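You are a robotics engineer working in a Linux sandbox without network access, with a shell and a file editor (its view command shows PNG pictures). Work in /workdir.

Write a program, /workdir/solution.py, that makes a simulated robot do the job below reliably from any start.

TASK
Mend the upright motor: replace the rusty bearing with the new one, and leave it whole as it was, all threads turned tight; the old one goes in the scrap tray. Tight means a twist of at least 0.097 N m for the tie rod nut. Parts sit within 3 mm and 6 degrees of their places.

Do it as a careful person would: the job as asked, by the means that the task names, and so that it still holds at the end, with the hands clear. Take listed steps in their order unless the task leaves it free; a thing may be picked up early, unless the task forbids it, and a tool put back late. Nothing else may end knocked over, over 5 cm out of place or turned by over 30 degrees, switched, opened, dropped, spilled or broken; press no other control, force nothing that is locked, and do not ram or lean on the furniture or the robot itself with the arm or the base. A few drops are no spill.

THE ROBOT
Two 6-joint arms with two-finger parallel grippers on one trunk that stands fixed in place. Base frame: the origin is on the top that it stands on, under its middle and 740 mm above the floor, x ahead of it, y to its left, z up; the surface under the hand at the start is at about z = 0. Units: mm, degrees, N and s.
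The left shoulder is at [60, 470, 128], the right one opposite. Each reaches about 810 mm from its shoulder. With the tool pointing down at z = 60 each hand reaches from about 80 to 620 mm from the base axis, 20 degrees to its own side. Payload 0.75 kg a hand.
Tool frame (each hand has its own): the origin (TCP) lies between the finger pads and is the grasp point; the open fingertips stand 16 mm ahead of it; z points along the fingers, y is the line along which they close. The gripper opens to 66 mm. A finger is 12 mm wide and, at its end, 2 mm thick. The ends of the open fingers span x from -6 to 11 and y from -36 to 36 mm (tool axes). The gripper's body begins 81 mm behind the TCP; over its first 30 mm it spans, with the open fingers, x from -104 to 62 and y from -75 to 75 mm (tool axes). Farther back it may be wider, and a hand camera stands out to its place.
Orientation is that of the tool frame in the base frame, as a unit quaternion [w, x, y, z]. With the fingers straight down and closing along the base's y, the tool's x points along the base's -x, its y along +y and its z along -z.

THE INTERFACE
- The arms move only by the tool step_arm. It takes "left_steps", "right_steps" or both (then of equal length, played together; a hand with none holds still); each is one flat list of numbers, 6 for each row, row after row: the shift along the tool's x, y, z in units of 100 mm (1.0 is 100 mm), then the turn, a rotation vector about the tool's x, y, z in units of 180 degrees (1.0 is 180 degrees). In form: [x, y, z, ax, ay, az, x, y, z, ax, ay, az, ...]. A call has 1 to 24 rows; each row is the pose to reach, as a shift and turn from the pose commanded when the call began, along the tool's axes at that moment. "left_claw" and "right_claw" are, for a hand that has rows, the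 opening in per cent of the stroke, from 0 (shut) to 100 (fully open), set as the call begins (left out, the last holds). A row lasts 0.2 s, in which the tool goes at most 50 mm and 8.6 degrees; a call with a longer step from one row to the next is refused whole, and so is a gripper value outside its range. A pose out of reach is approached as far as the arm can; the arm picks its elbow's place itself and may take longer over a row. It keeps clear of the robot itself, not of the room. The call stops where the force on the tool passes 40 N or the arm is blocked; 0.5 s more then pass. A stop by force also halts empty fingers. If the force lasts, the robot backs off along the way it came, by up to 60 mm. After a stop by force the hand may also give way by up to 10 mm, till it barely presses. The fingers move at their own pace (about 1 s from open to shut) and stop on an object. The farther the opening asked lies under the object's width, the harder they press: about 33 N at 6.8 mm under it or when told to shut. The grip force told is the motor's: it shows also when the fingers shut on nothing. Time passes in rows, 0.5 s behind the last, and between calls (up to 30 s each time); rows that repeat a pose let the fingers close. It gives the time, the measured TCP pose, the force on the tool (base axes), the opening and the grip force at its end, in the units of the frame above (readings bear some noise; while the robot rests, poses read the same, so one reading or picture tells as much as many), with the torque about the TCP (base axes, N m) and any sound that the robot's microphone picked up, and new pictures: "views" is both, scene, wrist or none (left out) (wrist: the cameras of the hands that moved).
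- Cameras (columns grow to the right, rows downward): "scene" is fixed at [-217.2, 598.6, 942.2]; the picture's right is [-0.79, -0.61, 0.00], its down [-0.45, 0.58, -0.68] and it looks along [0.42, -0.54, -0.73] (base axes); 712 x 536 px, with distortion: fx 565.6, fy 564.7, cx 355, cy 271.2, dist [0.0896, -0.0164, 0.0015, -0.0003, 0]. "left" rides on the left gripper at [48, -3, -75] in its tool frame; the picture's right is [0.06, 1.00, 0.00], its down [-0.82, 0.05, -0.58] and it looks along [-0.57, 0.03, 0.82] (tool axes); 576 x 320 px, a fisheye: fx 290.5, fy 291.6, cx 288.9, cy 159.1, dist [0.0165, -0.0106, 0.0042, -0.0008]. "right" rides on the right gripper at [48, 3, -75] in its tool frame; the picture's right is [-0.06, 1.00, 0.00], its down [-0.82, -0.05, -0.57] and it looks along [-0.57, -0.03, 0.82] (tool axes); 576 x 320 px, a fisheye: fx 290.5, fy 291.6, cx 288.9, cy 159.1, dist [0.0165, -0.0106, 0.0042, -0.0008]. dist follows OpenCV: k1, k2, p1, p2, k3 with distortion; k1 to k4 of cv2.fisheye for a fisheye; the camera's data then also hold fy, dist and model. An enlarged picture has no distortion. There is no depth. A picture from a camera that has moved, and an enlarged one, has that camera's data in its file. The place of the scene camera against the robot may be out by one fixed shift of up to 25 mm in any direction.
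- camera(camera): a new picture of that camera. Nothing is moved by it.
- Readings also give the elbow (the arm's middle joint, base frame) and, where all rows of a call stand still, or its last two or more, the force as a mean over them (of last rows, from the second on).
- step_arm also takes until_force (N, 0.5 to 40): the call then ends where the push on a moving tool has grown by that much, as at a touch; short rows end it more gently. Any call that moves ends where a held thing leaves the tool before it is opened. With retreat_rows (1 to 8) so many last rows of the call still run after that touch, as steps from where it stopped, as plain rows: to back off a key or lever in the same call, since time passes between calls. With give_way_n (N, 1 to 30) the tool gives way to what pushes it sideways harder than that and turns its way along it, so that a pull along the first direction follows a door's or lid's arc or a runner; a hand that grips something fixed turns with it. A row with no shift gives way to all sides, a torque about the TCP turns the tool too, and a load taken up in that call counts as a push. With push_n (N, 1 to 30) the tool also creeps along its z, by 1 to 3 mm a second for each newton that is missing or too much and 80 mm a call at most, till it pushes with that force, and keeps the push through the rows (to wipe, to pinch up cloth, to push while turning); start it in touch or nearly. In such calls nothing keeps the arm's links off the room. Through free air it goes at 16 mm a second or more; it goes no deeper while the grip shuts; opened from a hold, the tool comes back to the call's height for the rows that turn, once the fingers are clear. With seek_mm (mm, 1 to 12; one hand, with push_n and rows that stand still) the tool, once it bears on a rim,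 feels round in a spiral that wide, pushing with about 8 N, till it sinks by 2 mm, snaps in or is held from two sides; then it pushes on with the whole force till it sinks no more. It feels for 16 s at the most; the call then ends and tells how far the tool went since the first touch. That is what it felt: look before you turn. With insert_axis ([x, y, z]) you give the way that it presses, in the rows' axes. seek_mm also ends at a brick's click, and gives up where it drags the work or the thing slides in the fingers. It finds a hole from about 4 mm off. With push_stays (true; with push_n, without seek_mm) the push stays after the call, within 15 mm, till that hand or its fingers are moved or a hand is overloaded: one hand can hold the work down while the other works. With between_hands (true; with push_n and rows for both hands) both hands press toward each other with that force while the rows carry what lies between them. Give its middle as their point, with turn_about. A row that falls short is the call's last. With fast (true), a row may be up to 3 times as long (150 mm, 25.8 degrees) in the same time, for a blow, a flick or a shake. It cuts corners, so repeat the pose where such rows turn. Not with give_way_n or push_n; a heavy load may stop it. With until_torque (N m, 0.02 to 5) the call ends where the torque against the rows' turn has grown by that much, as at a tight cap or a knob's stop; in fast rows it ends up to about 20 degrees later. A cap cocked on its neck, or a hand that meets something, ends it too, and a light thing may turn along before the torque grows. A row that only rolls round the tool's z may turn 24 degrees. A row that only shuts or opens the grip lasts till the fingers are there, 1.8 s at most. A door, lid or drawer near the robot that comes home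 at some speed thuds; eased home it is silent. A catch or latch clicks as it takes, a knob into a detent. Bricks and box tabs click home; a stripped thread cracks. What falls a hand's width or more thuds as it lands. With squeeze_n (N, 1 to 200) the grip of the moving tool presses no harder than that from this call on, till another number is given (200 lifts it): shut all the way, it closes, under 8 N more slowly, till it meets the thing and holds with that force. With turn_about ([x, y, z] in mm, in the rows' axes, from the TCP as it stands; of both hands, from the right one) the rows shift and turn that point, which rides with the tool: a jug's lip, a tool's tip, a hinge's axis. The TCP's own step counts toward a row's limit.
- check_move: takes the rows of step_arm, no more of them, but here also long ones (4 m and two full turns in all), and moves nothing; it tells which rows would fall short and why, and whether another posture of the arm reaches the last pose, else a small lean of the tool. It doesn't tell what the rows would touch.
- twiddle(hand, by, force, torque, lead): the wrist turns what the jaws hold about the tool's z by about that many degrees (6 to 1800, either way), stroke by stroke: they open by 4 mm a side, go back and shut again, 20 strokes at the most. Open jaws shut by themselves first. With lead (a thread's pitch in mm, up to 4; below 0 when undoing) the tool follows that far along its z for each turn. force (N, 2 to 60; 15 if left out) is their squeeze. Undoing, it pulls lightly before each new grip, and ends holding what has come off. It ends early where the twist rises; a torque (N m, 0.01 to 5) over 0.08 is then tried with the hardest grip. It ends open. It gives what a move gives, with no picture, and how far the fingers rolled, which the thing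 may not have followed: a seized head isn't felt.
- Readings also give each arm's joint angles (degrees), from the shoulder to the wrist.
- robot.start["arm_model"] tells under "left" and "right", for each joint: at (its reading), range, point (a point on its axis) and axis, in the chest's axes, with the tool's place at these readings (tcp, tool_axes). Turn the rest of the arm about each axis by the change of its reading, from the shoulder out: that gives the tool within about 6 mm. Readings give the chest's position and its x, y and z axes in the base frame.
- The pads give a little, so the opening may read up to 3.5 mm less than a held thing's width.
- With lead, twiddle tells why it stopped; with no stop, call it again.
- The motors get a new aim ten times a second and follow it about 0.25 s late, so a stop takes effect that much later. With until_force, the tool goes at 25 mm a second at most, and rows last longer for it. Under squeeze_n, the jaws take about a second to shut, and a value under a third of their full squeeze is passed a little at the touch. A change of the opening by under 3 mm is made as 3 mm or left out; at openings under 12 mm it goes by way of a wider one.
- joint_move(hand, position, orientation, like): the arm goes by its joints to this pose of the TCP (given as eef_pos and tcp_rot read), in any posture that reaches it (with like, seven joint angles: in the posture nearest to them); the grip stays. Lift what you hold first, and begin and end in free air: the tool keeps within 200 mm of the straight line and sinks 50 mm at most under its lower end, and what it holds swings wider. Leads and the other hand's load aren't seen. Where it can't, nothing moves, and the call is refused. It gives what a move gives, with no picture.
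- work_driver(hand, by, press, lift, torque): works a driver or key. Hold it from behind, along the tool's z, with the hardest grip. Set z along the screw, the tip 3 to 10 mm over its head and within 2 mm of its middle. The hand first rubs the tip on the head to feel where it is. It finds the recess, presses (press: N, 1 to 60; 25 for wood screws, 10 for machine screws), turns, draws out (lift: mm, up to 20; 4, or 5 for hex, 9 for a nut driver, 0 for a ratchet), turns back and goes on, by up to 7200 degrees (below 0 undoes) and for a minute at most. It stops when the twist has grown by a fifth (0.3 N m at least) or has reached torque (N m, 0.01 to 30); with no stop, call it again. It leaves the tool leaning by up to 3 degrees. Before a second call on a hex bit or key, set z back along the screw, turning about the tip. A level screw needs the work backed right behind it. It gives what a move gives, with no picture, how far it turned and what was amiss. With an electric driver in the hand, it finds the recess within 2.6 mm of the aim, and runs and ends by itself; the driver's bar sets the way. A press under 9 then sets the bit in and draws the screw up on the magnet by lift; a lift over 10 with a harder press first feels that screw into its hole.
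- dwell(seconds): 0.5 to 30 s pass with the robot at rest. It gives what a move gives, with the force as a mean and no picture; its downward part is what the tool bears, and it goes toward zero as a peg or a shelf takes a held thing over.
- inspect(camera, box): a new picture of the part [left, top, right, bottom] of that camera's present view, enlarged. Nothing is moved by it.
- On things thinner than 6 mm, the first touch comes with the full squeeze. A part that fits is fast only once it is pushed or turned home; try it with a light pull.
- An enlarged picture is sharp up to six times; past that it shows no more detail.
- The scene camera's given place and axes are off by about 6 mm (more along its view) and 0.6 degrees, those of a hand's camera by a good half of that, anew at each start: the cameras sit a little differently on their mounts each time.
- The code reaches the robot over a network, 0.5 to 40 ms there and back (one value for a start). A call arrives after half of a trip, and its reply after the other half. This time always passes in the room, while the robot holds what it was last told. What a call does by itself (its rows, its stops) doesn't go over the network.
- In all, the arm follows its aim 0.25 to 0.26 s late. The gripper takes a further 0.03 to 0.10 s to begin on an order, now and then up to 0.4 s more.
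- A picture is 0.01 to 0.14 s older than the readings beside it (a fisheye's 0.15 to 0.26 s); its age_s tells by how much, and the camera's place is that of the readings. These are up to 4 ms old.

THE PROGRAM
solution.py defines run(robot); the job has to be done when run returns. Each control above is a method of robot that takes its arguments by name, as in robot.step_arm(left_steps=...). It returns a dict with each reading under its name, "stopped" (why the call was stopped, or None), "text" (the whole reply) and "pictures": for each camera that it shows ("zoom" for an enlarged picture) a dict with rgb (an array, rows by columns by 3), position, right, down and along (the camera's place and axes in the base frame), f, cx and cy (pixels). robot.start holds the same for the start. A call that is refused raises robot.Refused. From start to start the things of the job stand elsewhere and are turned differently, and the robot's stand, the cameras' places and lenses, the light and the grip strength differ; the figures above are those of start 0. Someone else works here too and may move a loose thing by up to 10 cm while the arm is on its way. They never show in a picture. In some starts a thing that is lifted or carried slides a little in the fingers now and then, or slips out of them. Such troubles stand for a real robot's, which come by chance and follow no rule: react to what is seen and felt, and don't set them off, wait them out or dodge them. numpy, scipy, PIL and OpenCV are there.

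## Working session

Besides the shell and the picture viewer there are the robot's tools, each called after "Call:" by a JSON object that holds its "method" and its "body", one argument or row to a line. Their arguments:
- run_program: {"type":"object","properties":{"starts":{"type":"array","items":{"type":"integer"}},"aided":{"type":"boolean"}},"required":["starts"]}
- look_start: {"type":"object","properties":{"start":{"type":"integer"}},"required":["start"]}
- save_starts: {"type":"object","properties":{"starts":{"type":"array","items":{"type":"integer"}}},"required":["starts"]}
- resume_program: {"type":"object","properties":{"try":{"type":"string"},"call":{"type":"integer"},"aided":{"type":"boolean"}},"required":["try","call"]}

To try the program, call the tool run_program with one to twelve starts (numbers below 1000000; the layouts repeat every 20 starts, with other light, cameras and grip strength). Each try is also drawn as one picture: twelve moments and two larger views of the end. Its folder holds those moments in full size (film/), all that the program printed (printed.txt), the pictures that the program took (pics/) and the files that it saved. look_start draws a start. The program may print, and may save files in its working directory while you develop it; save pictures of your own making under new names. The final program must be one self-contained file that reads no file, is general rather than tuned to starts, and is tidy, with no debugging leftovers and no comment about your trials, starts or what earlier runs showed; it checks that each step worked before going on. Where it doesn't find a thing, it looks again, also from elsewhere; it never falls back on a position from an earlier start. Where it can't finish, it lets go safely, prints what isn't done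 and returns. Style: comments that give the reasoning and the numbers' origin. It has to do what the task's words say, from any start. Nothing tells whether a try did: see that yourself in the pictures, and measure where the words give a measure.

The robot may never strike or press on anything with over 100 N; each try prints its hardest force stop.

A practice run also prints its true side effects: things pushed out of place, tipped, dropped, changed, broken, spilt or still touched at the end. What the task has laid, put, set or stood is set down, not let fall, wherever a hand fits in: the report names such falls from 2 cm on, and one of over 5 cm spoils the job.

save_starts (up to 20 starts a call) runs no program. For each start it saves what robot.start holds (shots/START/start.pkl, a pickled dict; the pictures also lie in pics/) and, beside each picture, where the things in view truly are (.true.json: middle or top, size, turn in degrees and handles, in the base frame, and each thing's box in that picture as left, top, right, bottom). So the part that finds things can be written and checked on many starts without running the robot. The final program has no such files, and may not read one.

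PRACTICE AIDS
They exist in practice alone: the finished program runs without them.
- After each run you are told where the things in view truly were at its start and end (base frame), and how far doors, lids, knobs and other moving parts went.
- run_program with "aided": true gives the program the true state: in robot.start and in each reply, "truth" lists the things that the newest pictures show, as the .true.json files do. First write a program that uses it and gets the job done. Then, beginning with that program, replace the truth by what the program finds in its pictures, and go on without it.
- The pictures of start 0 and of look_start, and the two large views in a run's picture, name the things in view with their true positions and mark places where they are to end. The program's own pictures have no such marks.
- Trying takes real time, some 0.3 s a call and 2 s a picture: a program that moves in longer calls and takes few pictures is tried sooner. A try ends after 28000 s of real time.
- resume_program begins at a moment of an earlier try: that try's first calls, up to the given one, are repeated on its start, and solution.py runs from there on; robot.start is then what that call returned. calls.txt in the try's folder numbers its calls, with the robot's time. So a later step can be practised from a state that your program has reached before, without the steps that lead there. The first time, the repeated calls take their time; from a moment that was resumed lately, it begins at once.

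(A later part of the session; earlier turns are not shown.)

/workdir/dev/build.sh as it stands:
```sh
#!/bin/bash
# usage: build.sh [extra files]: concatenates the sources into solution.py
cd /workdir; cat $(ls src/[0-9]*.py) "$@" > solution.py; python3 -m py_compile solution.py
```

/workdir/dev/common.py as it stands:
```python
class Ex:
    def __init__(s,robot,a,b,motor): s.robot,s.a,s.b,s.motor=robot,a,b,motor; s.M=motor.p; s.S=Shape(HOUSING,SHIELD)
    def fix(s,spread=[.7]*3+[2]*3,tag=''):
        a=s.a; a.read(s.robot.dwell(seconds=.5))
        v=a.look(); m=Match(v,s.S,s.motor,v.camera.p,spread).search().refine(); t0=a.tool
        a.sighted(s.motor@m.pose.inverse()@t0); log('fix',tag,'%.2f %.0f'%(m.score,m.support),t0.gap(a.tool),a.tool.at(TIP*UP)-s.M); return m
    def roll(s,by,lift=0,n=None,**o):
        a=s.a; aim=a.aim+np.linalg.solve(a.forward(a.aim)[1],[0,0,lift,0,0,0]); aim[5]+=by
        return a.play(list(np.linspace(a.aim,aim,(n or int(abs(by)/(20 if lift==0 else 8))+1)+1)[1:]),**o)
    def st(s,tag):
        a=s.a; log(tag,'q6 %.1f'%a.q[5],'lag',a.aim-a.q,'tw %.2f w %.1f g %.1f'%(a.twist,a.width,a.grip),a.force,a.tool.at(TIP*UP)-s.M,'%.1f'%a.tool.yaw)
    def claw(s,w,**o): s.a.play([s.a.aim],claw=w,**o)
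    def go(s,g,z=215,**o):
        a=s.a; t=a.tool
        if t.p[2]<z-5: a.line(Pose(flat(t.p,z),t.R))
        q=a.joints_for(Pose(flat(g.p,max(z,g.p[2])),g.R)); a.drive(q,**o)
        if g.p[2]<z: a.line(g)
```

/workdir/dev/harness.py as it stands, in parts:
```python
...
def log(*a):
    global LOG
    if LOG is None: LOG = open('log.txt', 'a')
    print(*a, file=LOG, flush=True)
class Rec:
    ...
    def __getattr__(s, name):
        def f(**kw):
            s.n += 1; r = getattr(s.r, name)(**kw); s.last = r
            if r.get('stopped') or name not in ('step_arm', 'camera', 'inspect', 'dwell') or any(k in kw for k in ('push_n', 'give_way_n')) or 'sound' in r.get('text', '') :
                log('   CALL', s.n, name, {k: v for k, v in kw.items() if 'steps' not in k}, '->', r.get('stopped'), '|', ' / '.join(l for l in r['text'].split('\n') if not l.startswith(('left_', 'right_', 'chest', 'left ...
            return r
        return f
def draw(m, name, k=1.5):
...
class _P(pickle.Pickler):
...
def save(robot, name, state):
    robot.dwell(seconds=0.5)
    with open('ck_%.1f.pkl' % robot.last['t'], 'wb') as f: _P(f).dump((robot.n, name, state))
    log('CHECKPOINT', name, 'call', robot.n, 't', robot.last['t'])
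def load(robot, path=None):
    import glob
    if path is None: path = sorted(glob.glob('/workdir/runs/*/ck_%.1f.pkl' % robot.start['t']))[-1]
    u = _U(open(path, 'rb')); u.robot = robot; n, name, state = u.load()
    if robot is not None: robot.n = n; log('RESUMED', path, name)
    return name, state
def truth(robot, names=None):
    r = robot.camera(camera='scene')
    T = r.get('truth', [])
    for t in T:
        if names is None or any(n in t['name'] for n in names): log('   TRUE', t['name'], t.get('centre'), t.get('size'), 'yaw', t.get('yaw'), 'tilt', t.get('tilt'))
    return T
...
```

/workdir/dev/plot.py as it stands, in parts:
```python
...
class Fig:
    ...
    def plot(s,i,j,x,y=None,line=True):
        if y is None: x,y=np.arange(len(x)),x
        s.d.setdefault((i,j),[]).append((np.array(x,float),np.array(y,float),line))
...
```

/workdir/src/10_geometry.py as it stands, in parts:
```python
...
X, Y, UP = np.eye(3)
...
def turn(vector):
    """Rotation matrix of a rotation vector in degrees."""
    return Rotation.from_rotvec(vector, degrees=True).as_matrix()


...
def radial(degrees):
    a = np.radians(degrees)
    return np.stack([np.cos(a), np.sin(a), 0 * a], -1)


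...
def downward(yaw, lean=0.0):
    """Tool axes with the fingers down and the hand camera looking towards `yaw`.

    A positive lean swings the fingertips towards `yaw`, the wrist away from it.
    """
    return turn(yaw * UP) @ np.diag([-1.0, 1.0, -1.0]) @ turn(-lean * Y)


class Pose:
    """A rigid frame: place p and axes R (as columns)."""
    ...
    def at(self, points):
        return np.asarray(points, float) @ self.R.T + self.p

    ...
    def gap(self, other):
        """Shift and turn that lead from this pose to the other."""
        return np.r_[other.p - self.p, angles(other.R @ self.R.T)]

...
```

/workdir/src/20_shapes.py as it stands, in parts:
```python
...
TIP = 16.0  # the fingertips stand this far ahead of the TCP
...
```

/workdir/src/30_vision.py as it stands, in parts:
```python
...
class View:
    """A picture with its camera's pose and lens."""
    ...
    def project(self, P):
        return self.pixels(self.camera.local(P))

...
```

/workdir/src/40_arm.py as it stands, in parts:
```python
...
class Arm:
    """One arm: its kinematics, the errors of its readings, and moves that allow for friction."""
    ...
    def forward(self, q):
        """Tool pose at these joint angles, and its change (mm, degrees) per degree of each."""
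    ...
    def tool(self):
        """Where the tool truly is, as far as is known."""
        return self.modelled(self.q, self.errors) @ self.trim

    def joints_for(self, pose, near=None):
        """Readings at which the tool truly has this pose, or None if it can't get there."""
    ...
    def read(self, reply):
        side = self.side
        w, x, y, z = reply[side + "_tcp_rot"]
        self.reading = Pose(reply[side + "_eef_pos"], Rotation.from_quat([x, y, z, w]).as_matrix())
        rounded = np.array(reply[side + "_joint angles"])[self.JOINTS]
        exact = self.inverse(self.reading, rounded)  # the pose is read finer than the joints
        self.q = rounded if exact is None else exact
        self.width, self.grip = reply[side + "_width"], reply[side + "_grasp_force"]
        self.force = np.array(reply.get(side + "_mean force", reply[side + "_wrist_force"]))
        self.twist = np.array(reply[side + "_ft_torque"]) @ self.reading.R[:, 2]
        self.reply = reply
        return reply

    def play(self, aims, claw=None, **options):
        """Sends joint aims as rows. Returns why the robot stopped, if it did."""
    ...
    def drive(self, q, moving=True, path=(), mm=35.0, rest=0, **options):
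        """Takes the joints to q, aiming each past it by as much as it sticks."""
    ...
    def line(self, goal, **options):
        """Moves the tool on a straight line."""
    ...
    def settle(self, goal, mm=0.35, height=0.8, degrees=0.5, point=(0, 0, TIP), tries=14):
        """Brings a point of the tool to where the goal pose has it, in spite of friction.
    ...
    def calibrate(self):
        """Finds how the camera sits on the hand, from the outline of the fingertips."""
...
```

View /workdir/pics/a.png

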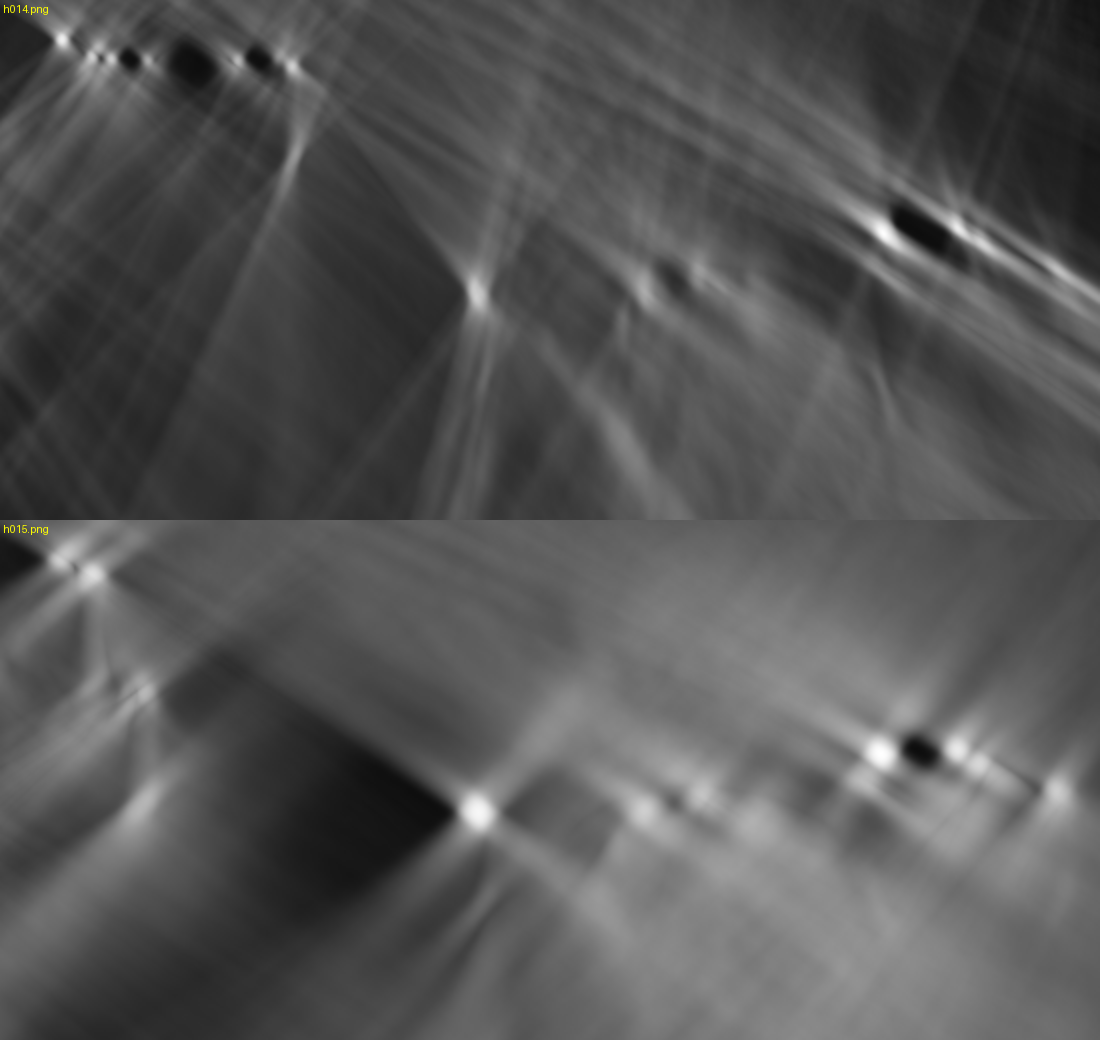

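```bash
cd /workdir; cat > dev/t8.py <<'EOF'
def run(robot):
    robot=Rec(robot)
    _,e=load(robot); a=e.a; M=e.M; y=-68
    e.fix(); g=Pose(M+[0,y,172],downward(90)); a.settle(g); e.fix(); a.settle(g); e.st('above')
    a.line(Pose(M+[0,y,160],downward(90)),mm=2); e.st('down'); truth(robot,['nut'])
    for k in range(9):
        if k:
            e.roll(300); e.fix(); g=Pose(M+[0,y,z],downward(90)); a.settle(g,mm=.8); e.claw(0); e.st('shut'); e.roll(0,-2); 
        if k<7:
            for i in range(5 if k==0 else 1): e.roll(-60 if k==0 else -300,-1.04/(5 if k==0 else 1)); e.st('rolled')
        else:
            for i in range(30): e.roll(-10); e.st('r')
        z=max(154,161-1.04*k-1)
        if k==0: e.roll(0,8,n=3); e.st('pulled'); e.roll(0,-6)
        e.claw(26); truth(robot,['nut'])
        if k==6: save(robot,'nearly',e)
        if k==7: break
EOF
dev/build.sh dev/harness.py dev/common.py dev/t8.py
```

```text
(no output)
```

Call:
{"method": "resume_program", "body": {
  "try": "013_start0",
  "call": 348,
  "aided": true
}}

```text
start 0: the program ran to its end; ended at 616 s after 178 calls; force stops 0; side effects: none; picture: runs/020_start0/film.png
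truly, at the start (base frame, mm): ribbed end shield middle [200.0, 100.0, 139.0], turned -90.0 degrees; new bearing middle [27.0, -95.0, 6.0], turned -101.0 degrees; tie rod nut middle [200.0, 168.0, 142.0], turned -90.0 degrees; tie rod nut middle [200.0, 32.0, 142.0], turned -90.0 degrees; scrap tray top [213.0, -157.0, 4.0], turned -52.0 degrees; scrap tray middle [213.0, -157.0, 16.0], turned -52.0 degrees; leaflet middle [567.0, 304.0, 133.0], turned -88.0 degrees
truly, at the end (base frame, mm): ribbed end shield middle [200.0, 100.0, 139.0], turned -90.0 degrees; new bearing middle [27.0, -95.0, 6.0], turned -101.0 degrees; tie rod nut middle [200.0, 168.0, 149.0], turned 149.0 degrees; tie rod nut middle [200.0, 32.0, 141.0], turned -126.0 degrees; scrap tray top [213.0, -157.0, 4.0], turned -52.0 degrees; scrap tray middle [213.0, -157.0, 16.0], turned -52.0 degrees
```

```bash
cd /workdir; cat runs/020_start0/log.txt | grep -v "200.0, 168" | cut -c1-200
```

```text
RESUMED /workdir/runs/013_start0/ck_413.0.pkl nutoff
fix  0.52 337 [-0.39  0.35 -0.29  0.31 -0.18  0.09] [ -0.45 -67.73 170.41]
fix  0.50 314 [ 0.08 -0.1   0.32  0.07  0.01 -0.09] [ -0.05 -67.26 156.76]
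above q6 161.6 lag [-0.07 -0.26 -0.32  0.2   0.26  0.05] tw -0.05 w 12.2 g 32.7 [ 0.5 -2.9 -1.2] [  0.36 -69.94 156.37] -90.0
down q6 161.9 lag [ 0.15  0.42  0.67  0.13 -0.4   0.07] tw 0.06 w 12.2 g 33.3 [ 0.3 -0.6  5.7] [ -0.19 -69.6  147.55] -89.8
   TRUE tie rod nut [200.0, 32.0, 150.0] [15.0, 13.0, 11.0] yaw 31.0 tilt 7
rolled q6 102.6 lag [ 0.01  0.43  0.65  0.12 -0.68 -0.59] tw -0.10 w 12.2 g 32.7 [-1.9  3.9  5.9] [ -1.34 -68.96 147.26] -149.3
rolled q6 42.6 lag [ 0.05  0.58  0.4   0.18 -0.74 -0.63] tw -0.11 w 12.2 g 32.9 [-0.5 -0.2 11.5] [ -1.14 -67.87 146.96] 150.8
rolled q6 -17.6 lag [ 0.12  0.59  0.36  0.36 -0.7  -0.46] tw -0.12 w 12.2 g 32.8 [ 0.6  0.3 12.3] [ -0.18 -67.68 146.55] 90.7
rolled q6 -77.5 lag [ 0.19  0.53  0.38  0.44 -0.52 -0.55] tw -0.12 w 12.2 g 32.6 [-1.2  3.2  5.4] [  0.48 -68.07 146.04] 30.8
rolled q6 -137.5 lag [ 0.2   0.51  0.39  0.31 -0.27 -0.5 ] tw -0.14 w 12.2 g 32.9 [-0.6  1.9  4.3] [  0.37 -68.78 145.74] -29.2
pulled q6 -137.8 lag [ 0.2   0.02 -0.38  0.31  0.58 -0.26] tw -0.11 w 12.2 g 32.8 [-2.1  5.9 -5.5] [  0.33 -68.78 145.76] -29.5
   TRUE tie rod nut [200.0, 32.0, 148.0] [15.0, 13.0, 11.0] yaw 91.0 tilt 0
fix  0.54 371 [ 0.02 -0.14  0.05  0.05 -0.05  0.09] [  0.43 -69.95 144.02]
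shut q6 161.3 lag [ 0.03 -0.48  0.    0.28 -0.46  0.17] tw 0.05 w 12.2 g 32.7 [-1.06  5.08 -1.5 ] [ -0.46 -66.8  143.43] -90.2
rolled q6 -138.3 lag [-0.02 -0.21  0.04  0.1  -0.37 -0.22] tw -0.12 w 12.2 g 33.2 [-0.2 -1.6  2.5] [ -1.56 -67.64 142.74] -29.8
   TRUE tie rod nut [200.0, 32.0, 147.0] [15.0, 13.0, 11.0] yaw 151.0 tilt 0
fix  0.54 370 [ 0.15  0.    0.22 -0.15  0.07 -0.16] [ -0.03 -68.5  142.72]
shut q6 161.6 lag [ 0.15 -0.32 -0.11  0.2  -0.19  0.02] tw -0.07 w 12.2 g 33.0 [-1.36  3.6  -0.83] [ -0.03 -67.39 143.35] -90.0
rolled q6 -138.0 lag [ 0.08 -0.24  0.19  0.2  -0.51 -0.34] tw -0.13 w 12.2 g 32.7 [-0.1 -0.8  2. ] [ -0.84 -67.59 142.45] -29.7
   TRUE tie rod nut [200.0, 32.0, 146.0] [15.0, 13.0, 11.0] yaw -149.0 tilt 0
fix  0.54 372 [-0.14  0.16 -0.2  -0.05 -0.04 -0.02] [  0.02 -69.15 142.23]
shut q6 161.7 lag [ 0.09 -0.23 -0.11  0.33  0.01 -0.09] tw 0.05 w 12.2 g 33.4 [ 0.12  0.05 -0.3 ] [ -0.33 -68.36 141.95] -90.0
rolled q6 -137.9 lag [ 0.18 -0.22  0.26  0.18 -0.49 -0.51] tw -0.09 w 12.2 g 33.1 [ 1.2 -1.7  1.8] [ -0.55 -68.23 140.97] -29.5
   TRUE tie rod nut [200.0, 32.0, 145.0] [15.0, 13.0, 11.0] yaw -89.0 tilt 0
fix  0.54 370 [ 0.06 -0.2  -0.19  0.13  0.03  0.14] [  0.35 -69.4  140.95]
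shut q6 161.3 lag [ 0.1  -0.36  0.13  0.27 -0.26  0.05] tw -0.01 w 12.2 g 32.8 [-0.59  1.76 -0.86] [ -0.21 -67.56 140.96] -90.2
rolled q6 -138.2 lag [-0.01 -0.22  0.29  0.37 -0.39 -0.44] tw -0.07 w 12.2 g 33.2 [ 1.4 -6.5  6.3] [ -0.81 -67.93 139.85] -29.9
   TRUE tie rod nut [200.0, 32.0, 144.0] [15.0, 13.0, 11.0] yaw -29.0 tilt 0
fix  0.55 373 [ 0.02 -0.02  0.17  0.03  0.02 -0.01] [ -0.01 -69.02 139.52]
shut q6 161.5 lag [ 0.11 -0.36  0.19  0.18 -0.32  0.22] tw -0.02 w 12.2 g 32.8 [ 0.06 -1.06 -0.4 ] [ -0.27 -67.49 140.43] -90.1
rolled q6 -137.6 lag [ 0.06 -0.27  0.37  0.17 -0.42 -0.63] tw -0.16 w 12.2 g 32.9 [-0.2 -5.3  5.4] [ -0.71 -67.95 139.03] -29.3
   TRUE tie rod nut [200.0, 32.0, 143.0] [15.0, 13.0, 11.0] yaw 31.0 tilt 0
fix  0.54 370 [-0.03 -0.04 -0.24  0.06 -0.07  0.05] [ -0.12 -68.34 138.88]
shut q6 161.2 lag [ 0.11 -0.45  0.3   0.28 -0.4   0.05] tw -0.01 w 12.2 g 33.1 [-1.52  3.05 -0.42] [ -0.24 -68.52 138.89] -90.3
rolled q6 -138.3 lag [ 0.18 -0.13  0.13  0.3  -0.13 -0.41] tw -0.08 w 12.2 g 33.5 [ 1.  -3.2  3.9] [  0.26 -68.55 137.58] -29.8
   TRUE tie rod nut [200.0, 32.0, 142.0] [15.0, 13.0, 11.0] yaw 90.0 tilt 0
CHECKPOINT nearly call 485 t 583.1
fix  0.55 369 [-0.04  0.19  0.31 -0.18 -0.02 -0.09] [  0.15 -68.34 137.49]
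shut q6 161.3 lag [ 0.15 -0.33  0.04  0.24  0.02  0.4 ] tw 0.12 w 12.2 g 33.3 [-0.07 -0.68 -0.39] [ -0.35 -68.22 138.02] -90.3
r q6 152.2 lag [ 0.16 -0.23  0.27  0.19 -0.24 -0.49] tw -0.11 w 12.2 g 32.9 [ 1.  -5.9  6.3] [ -0.42 -68.24 138.02] -99.4
r q6 142.1 lag [ 0.15 -0.29  0.33  0.21 -0.33 -0.37] tw -0.13 w 12.2 g 33.1 [ 1.3 -5.7  5.1] [ -0.39 -68.22 137.92] -109.5
r q6 132.0 lag [ 0.17 -0.31  0.37  0.14 -0.38 -0.35] tw -0.11 w 12.2 g 33.1 [ 0.7 -5.8  6.2] [ -0.48 -68.22 137.93] -119.5
r q6 122.2 lag [ 0.14 -0.25  0.28  0.21 -0.31 -0.5 ] tw -0.11 w 12.2 g 32.5 [ 0.8 -4.   2.5] [ -0.43 -68.14 137.92] -129.4
r q6 112.1 lag [ 0.16 -0.21  0.18  0.16 -0.19 -0.44] tw -0.14 w 12.2 g 33.2 [ 2.  -4.7  6.4] [ -0.41 -68.18 137.82] -139.4
r q6 102.2 lag [ 0.12 -0.23  0.22  0.23 -0.26 -0.51] tw -0.11 w 12.2 g 33.2 [ 0.9 -4.7  3.3] [ -0.47 -68.18 137.82] -149.4
r q6 92.1 lag [ 0.09 -0.23  0.22  0.31 -0.28 -0.46] tw -0.12 w 12.2 g 33.0 [ 1.8 -2.2  2.4] [ -0.43 -68.09 137.82] -159.5
r q6 82.1 lag [ 0.16 -0.19  0.15  0.15 -0.2  -0.44] tw -0.12 w 12.2 g 32.8 [ 0.9 -4.8  2.9] [ -0.45 -68.15 137.73] -169.4
r q6 72.1 lag [ 0.12 -0.2   0.15  0.25 -0.21 -0.4 ] tw -0.10 w 12.2 g 32.8 [ 1.7 -4.6  4. ] [ -0.41 -68.17 137.72] -179.5
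r q6 62.0 lag [ 0.13 -0.2   0.16  0.24 -0.25 -0.29] tw -0.11 w 12.2 g 33.0 [-0.2 -4.9  3.5] [ -0.41 -68.09 137.72] 170.4
r q6 52.0 lag [ 0.15 -0.15  0.07  0.2  -0.13 -0.32] tw -0.11 w 12.2 g 33.5 [-1.2 -0.5  2.2] [ -0.42 -68.15 137.62] 160.5
r q6 41.9 lag [ 0.16 -0.27  0.24  0.18 -0.38 -0.18] tw -0.14 w 12.2 g 32.9 [0.3 0.3 0.4] [ -0.45 -68.04 137.63] 150.3
r q6 31.9 lag [ 0.15 -0.17  0.1   0.24 -0.19 -0.2 ] tw -0.09 w 12.2 g 32.9 [ 0.2 -1.   3.9] [ -0.34 -68.1  137.62] 140.3
r q6 21.9 lag [ 0.13 -0.19  0.1   0.27 -0.19 -0.25] tw -0.11 w 12.2 g 33.1 [ 0.1 -3.   4.1] [ -0.35 -68.12 137.52] 130.4
r q6 12.2 lag [ 0.19 -0.17  0.08  0.15 -0.2  -0.49] tw -0.09 w 12.2 g 33.1 [ 0.2 -1.3  1.7] [ -0.4  -68.05 137.53] 120.7
r q6 2.2 lag [ 0.18 -0.19  0.1   0.2  -0.21 -0.55] tw -0.11 w 12.2 g 33.0 [0.5 0.4 2.9] [ -0.32 -68.07 137.53] 110.7
r q6 -8.3 lag [ 0.16 -0.18  0.07  0.26 -0.18 -0.05] tw -0.10 w 12.2 g 33.0 [-0.6 -0.1  1.1] [ -0.33 -68.08 137.42] 100.2
r q6 -18.1 lag [ 0.2  -0.2   0.1   0.16 -0.22 -0.18] tw -0.10 w 12.2 g 33.4 [ 0.3 -0.1  0.9] [ -0.39 -68.1  137.43] 90.4
r q6 -27.8 lag [ 0.19 -0.19  0.09  0.23 -0.19 -0.46] tw -0.14 w 12.2 g 33.0 [ 0.  -0.2  0.8] [ -0.3  -68.1  137.43] 80.6
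r q6 -37.9 lag [ 0.16 -0.17  0.05  0.3  -0.13 -0.44] tw -0.23 w 12.2 g 33.1 [ 1.  -4.6  3.7] [ -0.31 -68.1  137.42] 70.6
r q6 -47.5 lag [ 0.17 -0.23  0.14  0.23 -0.2  -0.78] tw -0.35 w 12.2 g 33.2 [-0.9 -0.5  0.7] [ -0.47 -68.29 137.43] 60.9
r q6 -57.2 lag [ 0.2  -0.19  0.06  0.19 -0.08 -1.16] tw -0.47 w 12.2 g 32.6 [ 0.5 -2.4  2.9] [ -0.4  -68.31 137.33] 51.4
r q6 -67.6 lag [ 0.27 -0.19  0.04  0.35 -0.23 -0.68] tw -0.36 w 13.1 g 32.9 [-1.1  1.4  0.8] [  0.49 -67.33 137.22] 40.9
r q6 -77.4 lag [ 0.43 -0.22  0.11  0.32 -0.29 -0.92] tw -0.31 w 13.4 g 33.3 [-0.6  2.6  0.2] [  1.55 -67.01 137.32] 31.3
r q6 -87.9 lag [ 0.55 -0.18  0.05  0.5  -0.03 -0.39] tw -0.04 w 12.5 g 33.2 [ 1.8 -1.5  0.8] [  3.3  -67.13 137.3 ] 20.9
r q6 -97.6 lag [ 0.68 -0.21  0.09  0.64  0.21 -0.68] tw -0.14 w 11.5 g 33.1 [1.8 1.2 0.7] [  5.14 -67.66 137.29] 11.3
r q6 -107.7 lag [ 0.78 -0.21  0.1   0.63  0.46 -0.6 ] tw -0.13 w 11.2 g 33.0 [ 3.1 -4.2  0.8] [  6.16 -68.3  137.38] 1.3
r q6 -117.1 lag [ 0.87 -0.29  0.24  0.6   0.65 -1.21] tw -0.53 w 10.9 g 32.7 [ 0.2  0.8 -0.2] [  7.17 -69.35 137.48] -8.0
r q6 -127.3 lag [ 0.79 -0.26  0.15  0.66  1.44 -1.02] tw -0.20 w 8.3 g 33.5 [ 2.3 -3.7 -0.2] [  7.57 -71.88 137.26] -18.2
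r q6 -138.0 lag [ 0.8  -0.34  0.3   0.49  1.64 -0.29] tw -0.09 w 6.4 g 32.5 [ 2.3 -2.7 -1.3] [  7.57 -73.34 137.47] -28.9
   TRUE tie rod nut [200.0, 32.0, 141.0] [15.0, 13.0, 11.0] yaw -126.0 tilt 0
```

```bash
cd /workdir; python3 - <<'EOF'
p='dev/harness.py'; s=open(p).read()
a=s.index("            if r.get('stopped') or name"); b=s.index("            return r\n")
s=s[:a]+"""            extra = [l for l in r['text'].split('\\n') if not l.startswith(('left_', 'right_', 'chest', 't:'))] if name in ('step_arm', 'dwell', 'twiddle') else []
            if extra: log('   CALL', s.n, name, {k: v for k, v in kw.items() if 'steps' not in k}, '->', ' / '.join(extra)[:400])
"""+s[b:]
open(p,'w').write(s)
EOF
cat > dev/t9.py <<'EOF'
def run(robot):
    robot=Rec(robot)
    a=Arm(robot,'left'); b=Arm(robot,'right'); b.line(Pose((280,-420,260),downward(0)))
    rng=np.random.default_rng(0); D=[]
    def tip(g): return (a.tool@Pose(TIP*UP)).gap(g@Pose(TIP*UP))
    for P in ((200,32,200),(200,168,200),(200,-60,200)):
      a.line(Pose(P,downward(0)))
      for name,hi,lo,hold in (('A',1.8,.6,2),('B',2.2,.7,1),('C',1.6,.7,3)):
        E=[]
        for i in range(6):
            g=Pose(P+rng.uniform(-4,4,3),downward(0)); q=a.joints_for(g,a.q); n=24//hold
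            sign=np.array([1,1,1,1,1,1])
            aims=[q+(-1)**k*A*a.STICK*sign for k,A in enumerate(np.linspace(hi,lo,n-1)) for _ in range(hold)]+[q]*hold
            a.play(aims); E.append(np.r_[tip(g),np.array(a.reply['left_joint angles'])[a.JOINTS]-q])
        E=np.array(E); log(P,name,'mean',E.mean(0)); log('                 sd',E.std(0))
EOF
dev/build.sh dev/harness.py dev/common.py dev/t9.py
```

```text
(no output)
```

Call:
{"method": "run_program", "body": {
  "starts": [0],
  "aided": true
}}

```text
start 0: the program crashed; ended at 199 s after 39 calls; force stops 0; side effects: none; picture: runs/021_start0/film.png
truly, at the start (base frame, mm): ribbed end shield middle [200.0, 100.0, 139.0], turned -90.0 degrees; new bearing middle [27.0, -95.0, 6.0], turned -101.0 degrees; tie rod nut middle [200.0, 168.0, 142.0], turned -90.0 degrees; tie rod nut middle [200.0, 32.0, 142.0], turned -90.0 degrees; scrap tray top [213.0, -157.0, 4.0], turned -52.0 degrees; scrap tray middle [213.0, -157.0, 16.0], turned -52.0 degrees; leaflet middle [567.0, 304.0, 133.0], turned -88.0 degrees
truly, at the end (base frame, mm): ribbed end shield middle [200.0, 100.0, 139.0], turned -90.0 degrees; new bearing middle [27.0, -95.0, 6.0], turned -101.0 degrees; tie rod nut middle [200.0, 168.0, 142.0], turned -90.0 degrees; tie rod nut middle [200.0, 32.0, 142.0], turned -90.0 degrees; scrap tray top [213.0, -157.0, 4.0], turned -52.0 degrees; scrap tray middle [213.0, -157.0, 16.0], turned -52.0 degrees; leaflet middle [567.0, 304.0, 133.0], turned -88.0 degrees
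Traceback (most recent call last):
  File "solution.py", line 702, in run
    a.line(Pose(P,downward(0)))
    ~~~~~~^^^^^^^^^^^^^^^^^^^^^
  File "solution.py", line 558, in line
    raise Trouble(f"the {self.side} arm can't reach {goal.p.round()}")
<run_path>.Trouble: the left arm can't reach [200. -60. 200.]
```

```bash
cd /workdir; cat runs/021_start0/log.txt | cut -c1-200
```

```text
   CALL 1 step_arm {} -> right joints allow a turn about the tool's z of: [160.0, -180.0]
   CALL 2 step_arm {} -> left joints allow a turn about the tool's z of: [240.0, -100.0]
   CALL 3 step_arm {} -> left joints allow a turn about the tool's z of: [240.0, -100.0]
   CALL 4 step_arm {} -> left joints allow a turn about the tool's z of: [240.0, -100.0]
   CALL 5 step_arm {} -> left joints allow a turn about the tool's z of: [240.0, -100.0]
   CALL 6 step_arm {} -> left joints allow a turn about the tool's z of: [240.0, -100.0]
   CALL 7 step_arm {} -> left joints allow a turn about the tool's z of: [240.0, -100.0]
   CALL 8 step_arm {} -> left joints allow a turn about the tool's z of: [240.0, -100.0]
(200, 32, 200) A mean [-0.51  0.04  2.44 -0.38  0.17 -0.11  0.07  0.3   0.01 -0.25  0.04  0.16]
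                 sd [0.79 0.62 0.94 0.19 0.11 0.15 0.1  0.12 0.19 0.08 0.12 0.12]
   CALL 9 step_arm {} -> left joints allow a turn about the tool's z of: [240.0, -100.0]
   CALL 10 step_arm {} -> left joints allow a turn about the tool's z of: [240.0, -100.0]
   CALL 11 step_arm {} -> left joints allow a turn about the tool's z of: [240.0, -100.0]
   CALL 12 step_arm {} -> left joints allow a turn about the tool's z of: [240.0, -100.0]
   CALL 13 step_arm {} -> left joints allow a turn about the tool's z of: [240.0, -100.0]
   CALL 14 step_arm {} -> left joints allow a turn about the tool's z of: [240.0, -100.0]
(200, 32, 200) B mean [ 0.21 -0.17  2.46 -0.55  0.15  0.1   0.16  0.34 -0.03 -0.3   0.17  0.04]
                 sd [0.35 0.6  1.21 0.12 0.05 0.08 0.06 0.09 0.24 0.05 0.23 0.06]
   CALL 15 step_arm {} -> left joints allow a turn about the tool's z of: [240.0, -100.0]
   CALL 16 step_arm {} -> left joints allow a turn about the tool's z of: [240.0, -100.0]
   CALL 17 step_arm {} -> left joints allow a turn about the tool's z of: [240.0, -100.0]
   CALL 18 step_arm {} -> left joints allow a turn about the tool's z of: [240.0, -100.0]
   CALL 19 step_arm {} -> left joints allow a turn about the tool's z of: [240.0, -100.0]
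   CALL 20 step_arm {} -> left joints allow a turn about the tool's z of: [240.0, -100.0]
(200, 32, 200) C mean [ 0.4   0.19  2.7  -0.57  0.06  0.17  0.17  0.44 -0.17 -0.21  0.3   0.03]
                 sd [0.63 0.37 1.17 0.24 0.06 0.09 0.09 0.13 0.13 0.09 0.15 0.07]
   CALL 21 step_arm {} -> left joints allow a turn about the tool's z of: [240.0, -110.0]
   CALL 22 step_arm {} -> left joints allow a turn about the tool's z of: [240.0, -110.0]
   CALL 23 step_arm {} -> left joints allow a turn about the tool's z of: [240.0, -110.0]
   CALL 24 step_arm {} -> left joints allow a turn about the tool's z of: [240.0, -110.0]
   CALL 25 step_arm {} -> left joints allow a turn about the tool's z of: [240.0, -110.0]
   CALL 26 step_arm {} -> left joints allow a turn about the tool's z of: [240.0, -110.0]
   CALL 27 step_arm {} -> left joints allow a turn about the tool's z of: [240.0, -110.0]
(200, 168, 200) A mean [ 1.27 -0.69  0.81 -0.13 -0.02  0.04  0.15 -0.12  0.28 -0.04 -0.05  0.15]
                 sd [0.55 0.46 0.21 0.08 0.08 0.11 0.08 0.05 0.08 0.06 0.08 0.06]
   CALL 28 step_arm {} -> left joints allow a turn about the tool's z of: [240.0, -110.0]
   CALL 29 step_arm {} -> left joints allow a turn about the tool's z of: [240.0, -110.0]
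   CALL 30 step_arm {} -> left joints allow a turn about the tool's z of: [240.0, -110.0]
   CALL 31 step_arm {} -> left joints allow a turn about the tool's z of: [240.0, -110.0]
   CALL 32 step_arm {} -> left joints allow a turn about the tool's z of: [240.0, -110.0]
   CALL 33 step_arm {} -> left joints allow a turn about the tool's z of: [240.0, -110.0]
(200, 168, 200) B mean [ 0.31 -0.55  0.2  -0.11  0.08 -0.17  0.1  -0.08  0.08 -0.11  0.04  0.27]
                 sd [0.51 0.54 0.28 0.07 0.11 0.11 0.09 0.05 0.11 0.07 0.09 0.07]
   CALL 34 step_arm {} -> left joints allow a turn about the tool's z of: [240.0, -110.0]
   CALL 35 step_arm {} -> left joints allow a turn about the tool's z of: [240.0, -110.0]
   CALL 36 step_arm {} -> left joints allow a turn about the tool's z of: [240.0, -110.0]
   CALL 37 step_arm {} -> left joints allow a turn about the tool's z of: [240.0, -110.0]
   CALL 38 step_arm {} -> left joints allow a turn about the tool's z of: [240.0, -110.0]
   CALL 39 step_arm {} -> left joints allow a turn about the tool's z of: [240.0, -110.0]
(200, 168, 200) C mean [ 0.77 -0.05  0.66 -0.08  0.02 -0.08  0.16 -0.03  0.13 -0.04 -0.04  0.23]
                 sd [0.69 0.55 0.74 0.11 0.12 0.17 0.07 0.19 0.12 0.1  0.08 0.21]
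```

```bash
cd /workdir; sed -i "s/('left_', 'right_', 'chest', 't:')/('left_', 'right_', 'chest', 't:', 'left joints allow', 'right joints allow')/" dev/harness.py
python3 - <<'EOF'
p='/workdir/src/40_arm.py'; s=open(p).read()
a=s.index("        rounded = np.array(reply"); b=s.index("        self.width, self.grip")
s=s[:a]+"""        # Angles and pose are both rounded (0.1 degree, 0.1 mm); together they tell more.
        q = np.array(reply[side + "_joint angles"])[self.JOINTS]
        tool, J = self.forward(q)
        self.q = q + np.linalg.solve(J.T @ J + np.eye(6), J.T @ tool.gap(self.reading))
"""+s[b:]
open(p,'w').write(s)
EOF
cat > dev/t9.py <<'EOF'
def run(robot):
    robot=Rec(robot)
    a=Arm(robot,'left'); b=Arm(robot,'right'); b.line(Pose((280,-420,260),downward(0)))
    D={}
    for P in ((200,32,200),(200,168,200)):
      a.line(Pose(P,downward(0)))
      for j in range(6):
        st=(.12,.2,.2,.09,.09,.2)[j]; base=a.aim.copy(); L=[]
        for k in list(range(0,7))+list(range(7,-7,-1))+list(range(-7,8))+[7]*3+list(range(7,0,-1)):
            aim=base.copy(); aim[j]+=k*st; a.play([aim]); L.append(np.r_[aim,a.q])
        a.play([base]); D[P,j]=np.array(L)
    pickle.dump(D,open('D.pkl','wb'))
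EOF
dev/build.sh dev/harness.py dev/common.py dev/t9.py; cat dev/plot.py
```

```text
import numpy as np, cv2
COL=[(200,60,20),(20,120,230),(30,160,30),(160,30,160),(0,0,0),(0,170,170)]
class Fig:
    def __init__(s,r,c,w=300,h=210): s.r,s.c,s.w,s.h=r,c,w,h; s.d={}
    def plot(s,i,j,x,y=None,line=True):
        if y is None: x,y=np.arange(len(x)),x
        s.d.setdefault((i,j),[]).append((np.array(x,float),np.array(y,float),line))
    def save(s,f='/workdir/pics/a.png'):
        im=np.full((s.r*s.h,s.c*s.w,3),255,np.uint8)
        for (i,j),L in s.d.items():
            X=np.concatenate([l[0] for l in L]);Y=np.concatenate([l[1] for l in L])
            x0,x1,y0,y1=np.nanmin(X),np.nanmax(X)+1e-9,np.nanmin(Y),np.nanmax(Y)+1e-9; ox,oy=j*s.w+45,i*s.h+5; W,H=s.w-55,s.h-22
            cv2.rectangle(im,(ox,oy),(ox+W,oy+H),(180,180,180))
            if y0<0<y1: yy=int(oy+H*y1/(y1-y0)); cv2.line(im,(ox,yy),(ox+W,yy),(210,210,210))
            for t,p in((f'{y1:.2f}',(ox-45,oy+10)),(f'{y0:.2f}',(ox-45,oy+H)),(f'{x0:.2f}',(ox,oy+H+13)),(f'{x1:.2f}',(ox+W-40,oy+H+13))): cv2.putText(im,t,p,0,.38,(0,0,0),1,16)
            for k,(x,y,line) in enumerate(L):
                ok=np.isfinite(x+y); P=np.c_[ox+(x-x0)/(x1-x0)*W,oy+H-(y-y0)/(y1-y0)*H][ok].astype(int)
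                if line: cv2.polylines(im,[P],False,COL[k%6],1,16)
                for p in P: cv2.circle(im,tuple(int(v) for v in p),2,COL[k%6],-1)
        cv2.imwrite(f,im)
```

Call:
{"method": "run_program", "body": {
  "starts": [0]
}}

```text
start 0: the program ran to its end; ended at 411 s after 567 calls; force stops 0; side effects: none; picture: runs/022_start0/film.png
truly, at the start (base frame, mm): ribbed end shield middle [200.0, 100.0, 139.0], turned -90.0 degrees; new bearing middle [27.0, -95.0, 6.0], turned -101.0 degrees; tie rod nut middle [200.0, 168.0, 142.0], turned -90.0 degrees; tie rod nut middle [200.0, 32.0, 142.0], turned -90.0 degrees; scrap tray top [213.0, -157.0, 4.0], turned -52.0 degrees; scrap tray middle [213.0, -157.0, 16.0], turned -52.0 degrees; leaflet middle [567.0, 304.0, 133.0], turned -88.0 degrees
truly, at the end (base frame, mm): ribbed end shield middle [200.0, 100.0, 139.0], turned -90.0 degrees; new bearing middle [27.0, -95.0, 6.0], turned -101.0 degrees; tie rod nut middle [200.0, 168.0, 142.0], turned -90.0 degrees; tie rod nut middle [200.0, 32.0, 142.0], turned -90.0 degrees; scrap tray top [213.0, -157.0, 4.0], turned -52.0 degrees; scrap tray middle [213.0, -157.0, 16.0], turned -52.0 degrees; leaflet middle [567.0, 304.0, 133.0], turned -88.0 degrees
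```

```bash
cd /workdir; cat > /tmp/a.py <<'EOF'
import sys,pickle,numpy as np; sys.path.insert(0,'/workdir/dev')
from plot import Fig
D=pickle.load(open('/workdir/runs/022_start0/D.pkl','rb')); F=Fig(3,4)
for n,((P,j),L) in enumerate(D.items()):
    F.plot(j//2,(j%2)*2+n//6,L[:,j]-L[0,j],L[:,6+j]-L[:,j],True)
    print(P,j,'others moved',np.ptp(L[:,6:],axis=0).round(2))
F.save()
EOF
python3 /tmp/a.py
```

```text
(200, 32, 200) 0 others moved [1.31 0.56 0.24 0.36 0.7  0.43]
(200, 32, 200) 1 others moved [0.33 1.45 0.18 0.34 0.65 0.14]
(200, 32, 200) 2 others moved [0.14 0.42 1.84 0.37 0.94 0.07]
(200, 32, 200) 3 others moved [0.05 0.18 0.48 1.24 0.59 0.09]
(200, 32, 200) 4 others moved [0.07 0.13 0.5  0.35 1.2  0.04]
(200, 32, 200) 5 others moved [0.07 0.1  0.16 0.22 0.41 2.57]
(200, 168, 200) 0 others moved [1.13 0.57 0.76 0.47 0.41 1.17]
(200, 168, 200) 1 others moved [0.36 1.72 0.11 0.23 0.39 0.06]
(200, 168, 200) 2 others moved [0.07 0.39 1.66 0.18 0.66 0.04]
(200, 168, 200) 3 others moved [0.08 0.07 0.68 0.97 0.33 0.05]
(200, 168, 200) 4 others moved [0.07 0.11 0.11 0.3  1.27 0.05]
(200, 168, 200) 5 others moved [0.11 0.08 0.13 0.38 0.79 2.3 ]
```

View /workdir/pics/a.png

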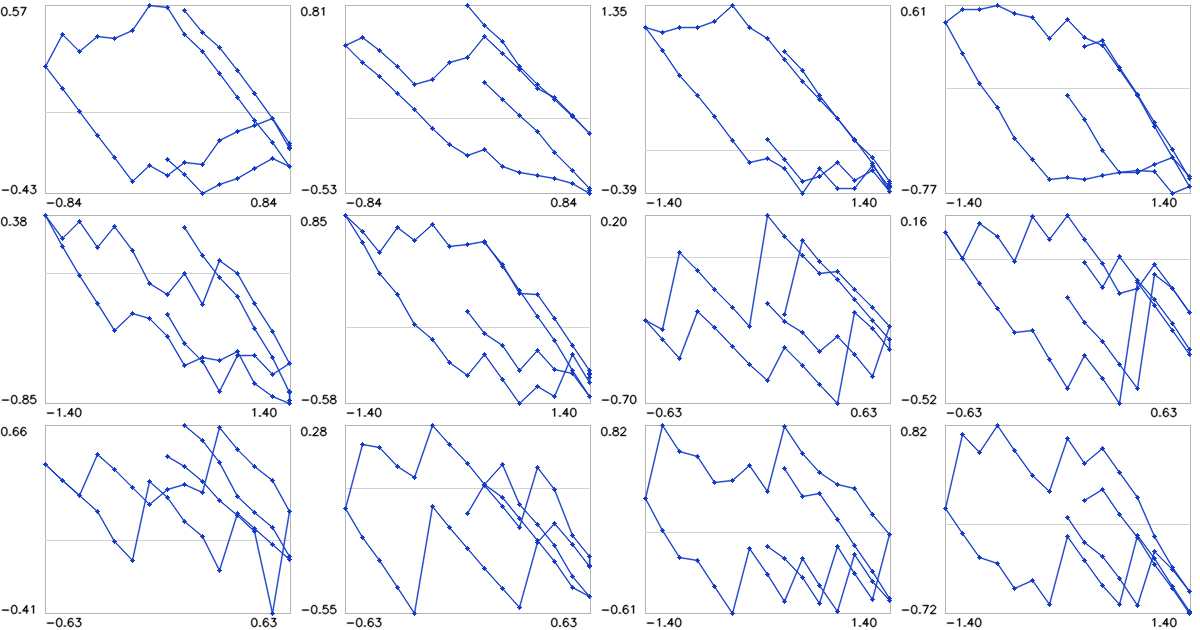

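```bash
cd /workdir; sed -i 's/a.play(\[aim\]); L/a.play([aim+[0,0,0,0,0,3],aim]); L/' dev/t9.py; dev/build.sh dev/harness.py dev/common.py dev/t9.py; sed -i 's/022_start0/023_start0/' /tmp/a.py
```

```text
(no output)
```

Call:
{"method": "run_program", "body": {
  "starts": [0],
  "aided": true
}}

```text
start 0: the program ran to its end; ended at 526 s after 567 calls; force stops 0; side effects: none; picture: runs/023_start0/film.png
truly, at the start (base frame, mm): ribbed end shield middle [200.0, 100.0, 139.0], turned -90.0 degrees; new bearing middle [27.0, -95.0, 6.0], turned -101.0 degrees; tie rod nut middle [200.0, 168.0, 142.0], turned -90.0 degrees; tie rod nut middle [200.0, 32.0, 142.0], turned -90.0 degrees; scrap tray top [213.0, -157.0, 4.0], turned -52.0 degrees; scrap tray middle [213.0, -157.0, 16.0], turned -52.0 degrees; leaflet middle [567.0, 304.0, 133.0], turned -88.0 degrees
truly, at the end (base frame, mm): ribbed end shield middle [200.0, 100.0, 139.0], turned -90.0 degrees; new bearing middle [27.0, -95.0, 6.0], turned -101.0 degrees; tie rod nut middle [200.0, 168.0, 142.0], turned -90.0 degrees; tie rod nut middle [200.0, 32.0, 142.0], turned -90.0 degrees; scrap tray top [213.0, -157.0, 4.0], turned -52.0 degrees; scrap tray middle [213.0, -157.0, 16.0], turned -52.0 degrees; leaflet middle [567.0, 304.0, 133.0], turned -88.0 degrees
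```

```bash
cd /workdir; python3 /tmp/a.py
```

```text
(200, 32, 200) 0 others moved [1.33 0.4  0.33 0.32 0.67 0.68]
(200, 32, 200) 1 others moved [0.2  1.99 0.21 0.33 0.69 0.54]
(200, 32, 200) 2 others moved [0.1  0.53 2.04 0.36 0.72 0.71]
(200, 32, 200) 3 others moved [0.06 0.19 0.42 1.32 0.88 0.61]
(200, 32, 200) 4 others moved [0.08 0.11 0.31 0.32 1.69 0.48]
(200, 32, 200) 5 others moved [0.07 0.1  0.25 0.28 0.63 2.94]
(200, 168, 200) 0 others moved [1.22 0.34 0.43 0.29 0.57 0.66]
(200, 168, 200) 1 others moved [0.16 2.06 0.1  0.33 0.46 0.8 ]
(200, 168, 200) 2 others moved [0.12 0.3  2.03 0.37 0.64 0.82]
(200, 168, 200) 3 others moved [0.09 0.11 0.48 1.48 0.51 0.68]
(200, 168, 200) 4 others moved [0.07 0.08 0.14 0.29 1.09 0.6 ]
(200, 168, 200) 5 others moved [0.07 0.08 0.14 0.28 0.38 2.75]
```

View /workdir/pics/a.png

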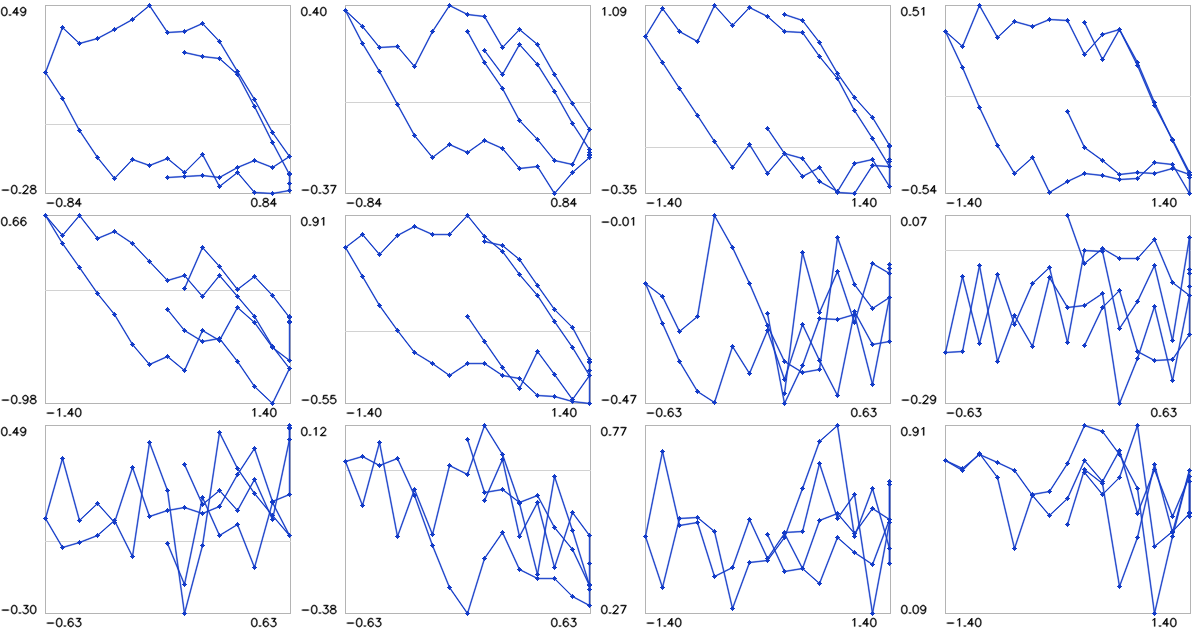

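```bash
cd /workdir; cat > dev/t10.py <<'EOF'
def run(robot):
    robot=Rec(robot); M=np.array([200.,100,0])
    a=Arm(robot,'left'); b=Arm(robot,'right'); b.line(Pose((280,-420,260),downward(0)))
    e=Ex(robot,a,b,Pose(M))
    a.line(Pose(M+[0,68,250],downward(-90)),rest=2); a.calibrate(); e.fix([2.5]*3+[6]*3)
    for yaw in (-150,0,80): a.line(Pose(M+[0,0,230],downward(yaw))); e.fix([1]*3+[3]*3)
    S=View(robot.camera(camera='scene')['pictures']['scene'])
    def zoom(P,h):
        u=S.project(P); return View(robot.inspect(camera='scene',box=[int(x) for x in (*(u-[h*1.32,h]),*(u+[h*1.32,h]))])['pictures']['zoom'])
    out=[]
    for P,lean in (((330,20,170),0),((330,60,170),45),((300,-20,170),-35)):
      for yaw in range(-220,100,40):
        R=turn(lean*radial(-145.))@downward(yaw); g=Pose(np.array(P)+0.,R); q=a.joints_for(g)
        if q is None or q[0]>75: continue
        a.drive(q,rest=3,claw=50); out.append((zoom(a.tool.at((0,0,-90)),130),a.tool))
    a.line(Pose((280,420,260),downward(0)),rest=3)
    with open('hull.pkl','wb') as f: _P(f).dump((zoom(M+70*UP,100),out))
EOF
dev/build.sh dev/harness.py dev/common.py dev/t10.py
```

```text
(no output)
```

Call:
{"method": "run_program", "body": {
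  "starts": [0],
  "aided": true
}}

```text
start 0: the program ran to its end; ended at 84 s after 52 calls; force stops 0; side effects: none; picture: runs/024_start0/film.png
truly, at the start (base frame, mm): ribbed end shield middle [200.0, 100.0, 139.0], turned -90.0 degrees; new bearing middle [27.0, -95.0, 6.0], turned -101.0 degrees; tie rod nut middle [200.0, 168.0, 142.0], turned -90.0 degrees; tie rod nut middle [200.0, 32.0, 142.0], turned -90.0 degrees; scrap tray top [213.0, -157.0, 4.0], turned -52.0 degrees; scrap tray middle [213.0, -157.0, 16.0], turned -52.0 degrees; leaflet middle [567.0, 304.0, 133.0], turned -88.0 degrees
truly, at the end (base frame, mm): ribbed end shield middle [200.0, 100.0, 139.0], turned -90.0 degrees; new bearing middle [27.0, -95.0, 6.0], turned -101.0 degrees; tie rod nut middle [200.0, 168.0, 142.0], turned -90.0 degrees; tie rod nut middle [200.0, 32.0, 142.0], turned -90.0 degrees; scrap tray top [213.0, -157.0, 4.0], turned -52.0 degrees; leaflet middle [567.0, 304.0, 133.0], turned -88.0 degrees; scrap tray middle [213.0, -157.0, 16.0], turned -52.0 degrees
```

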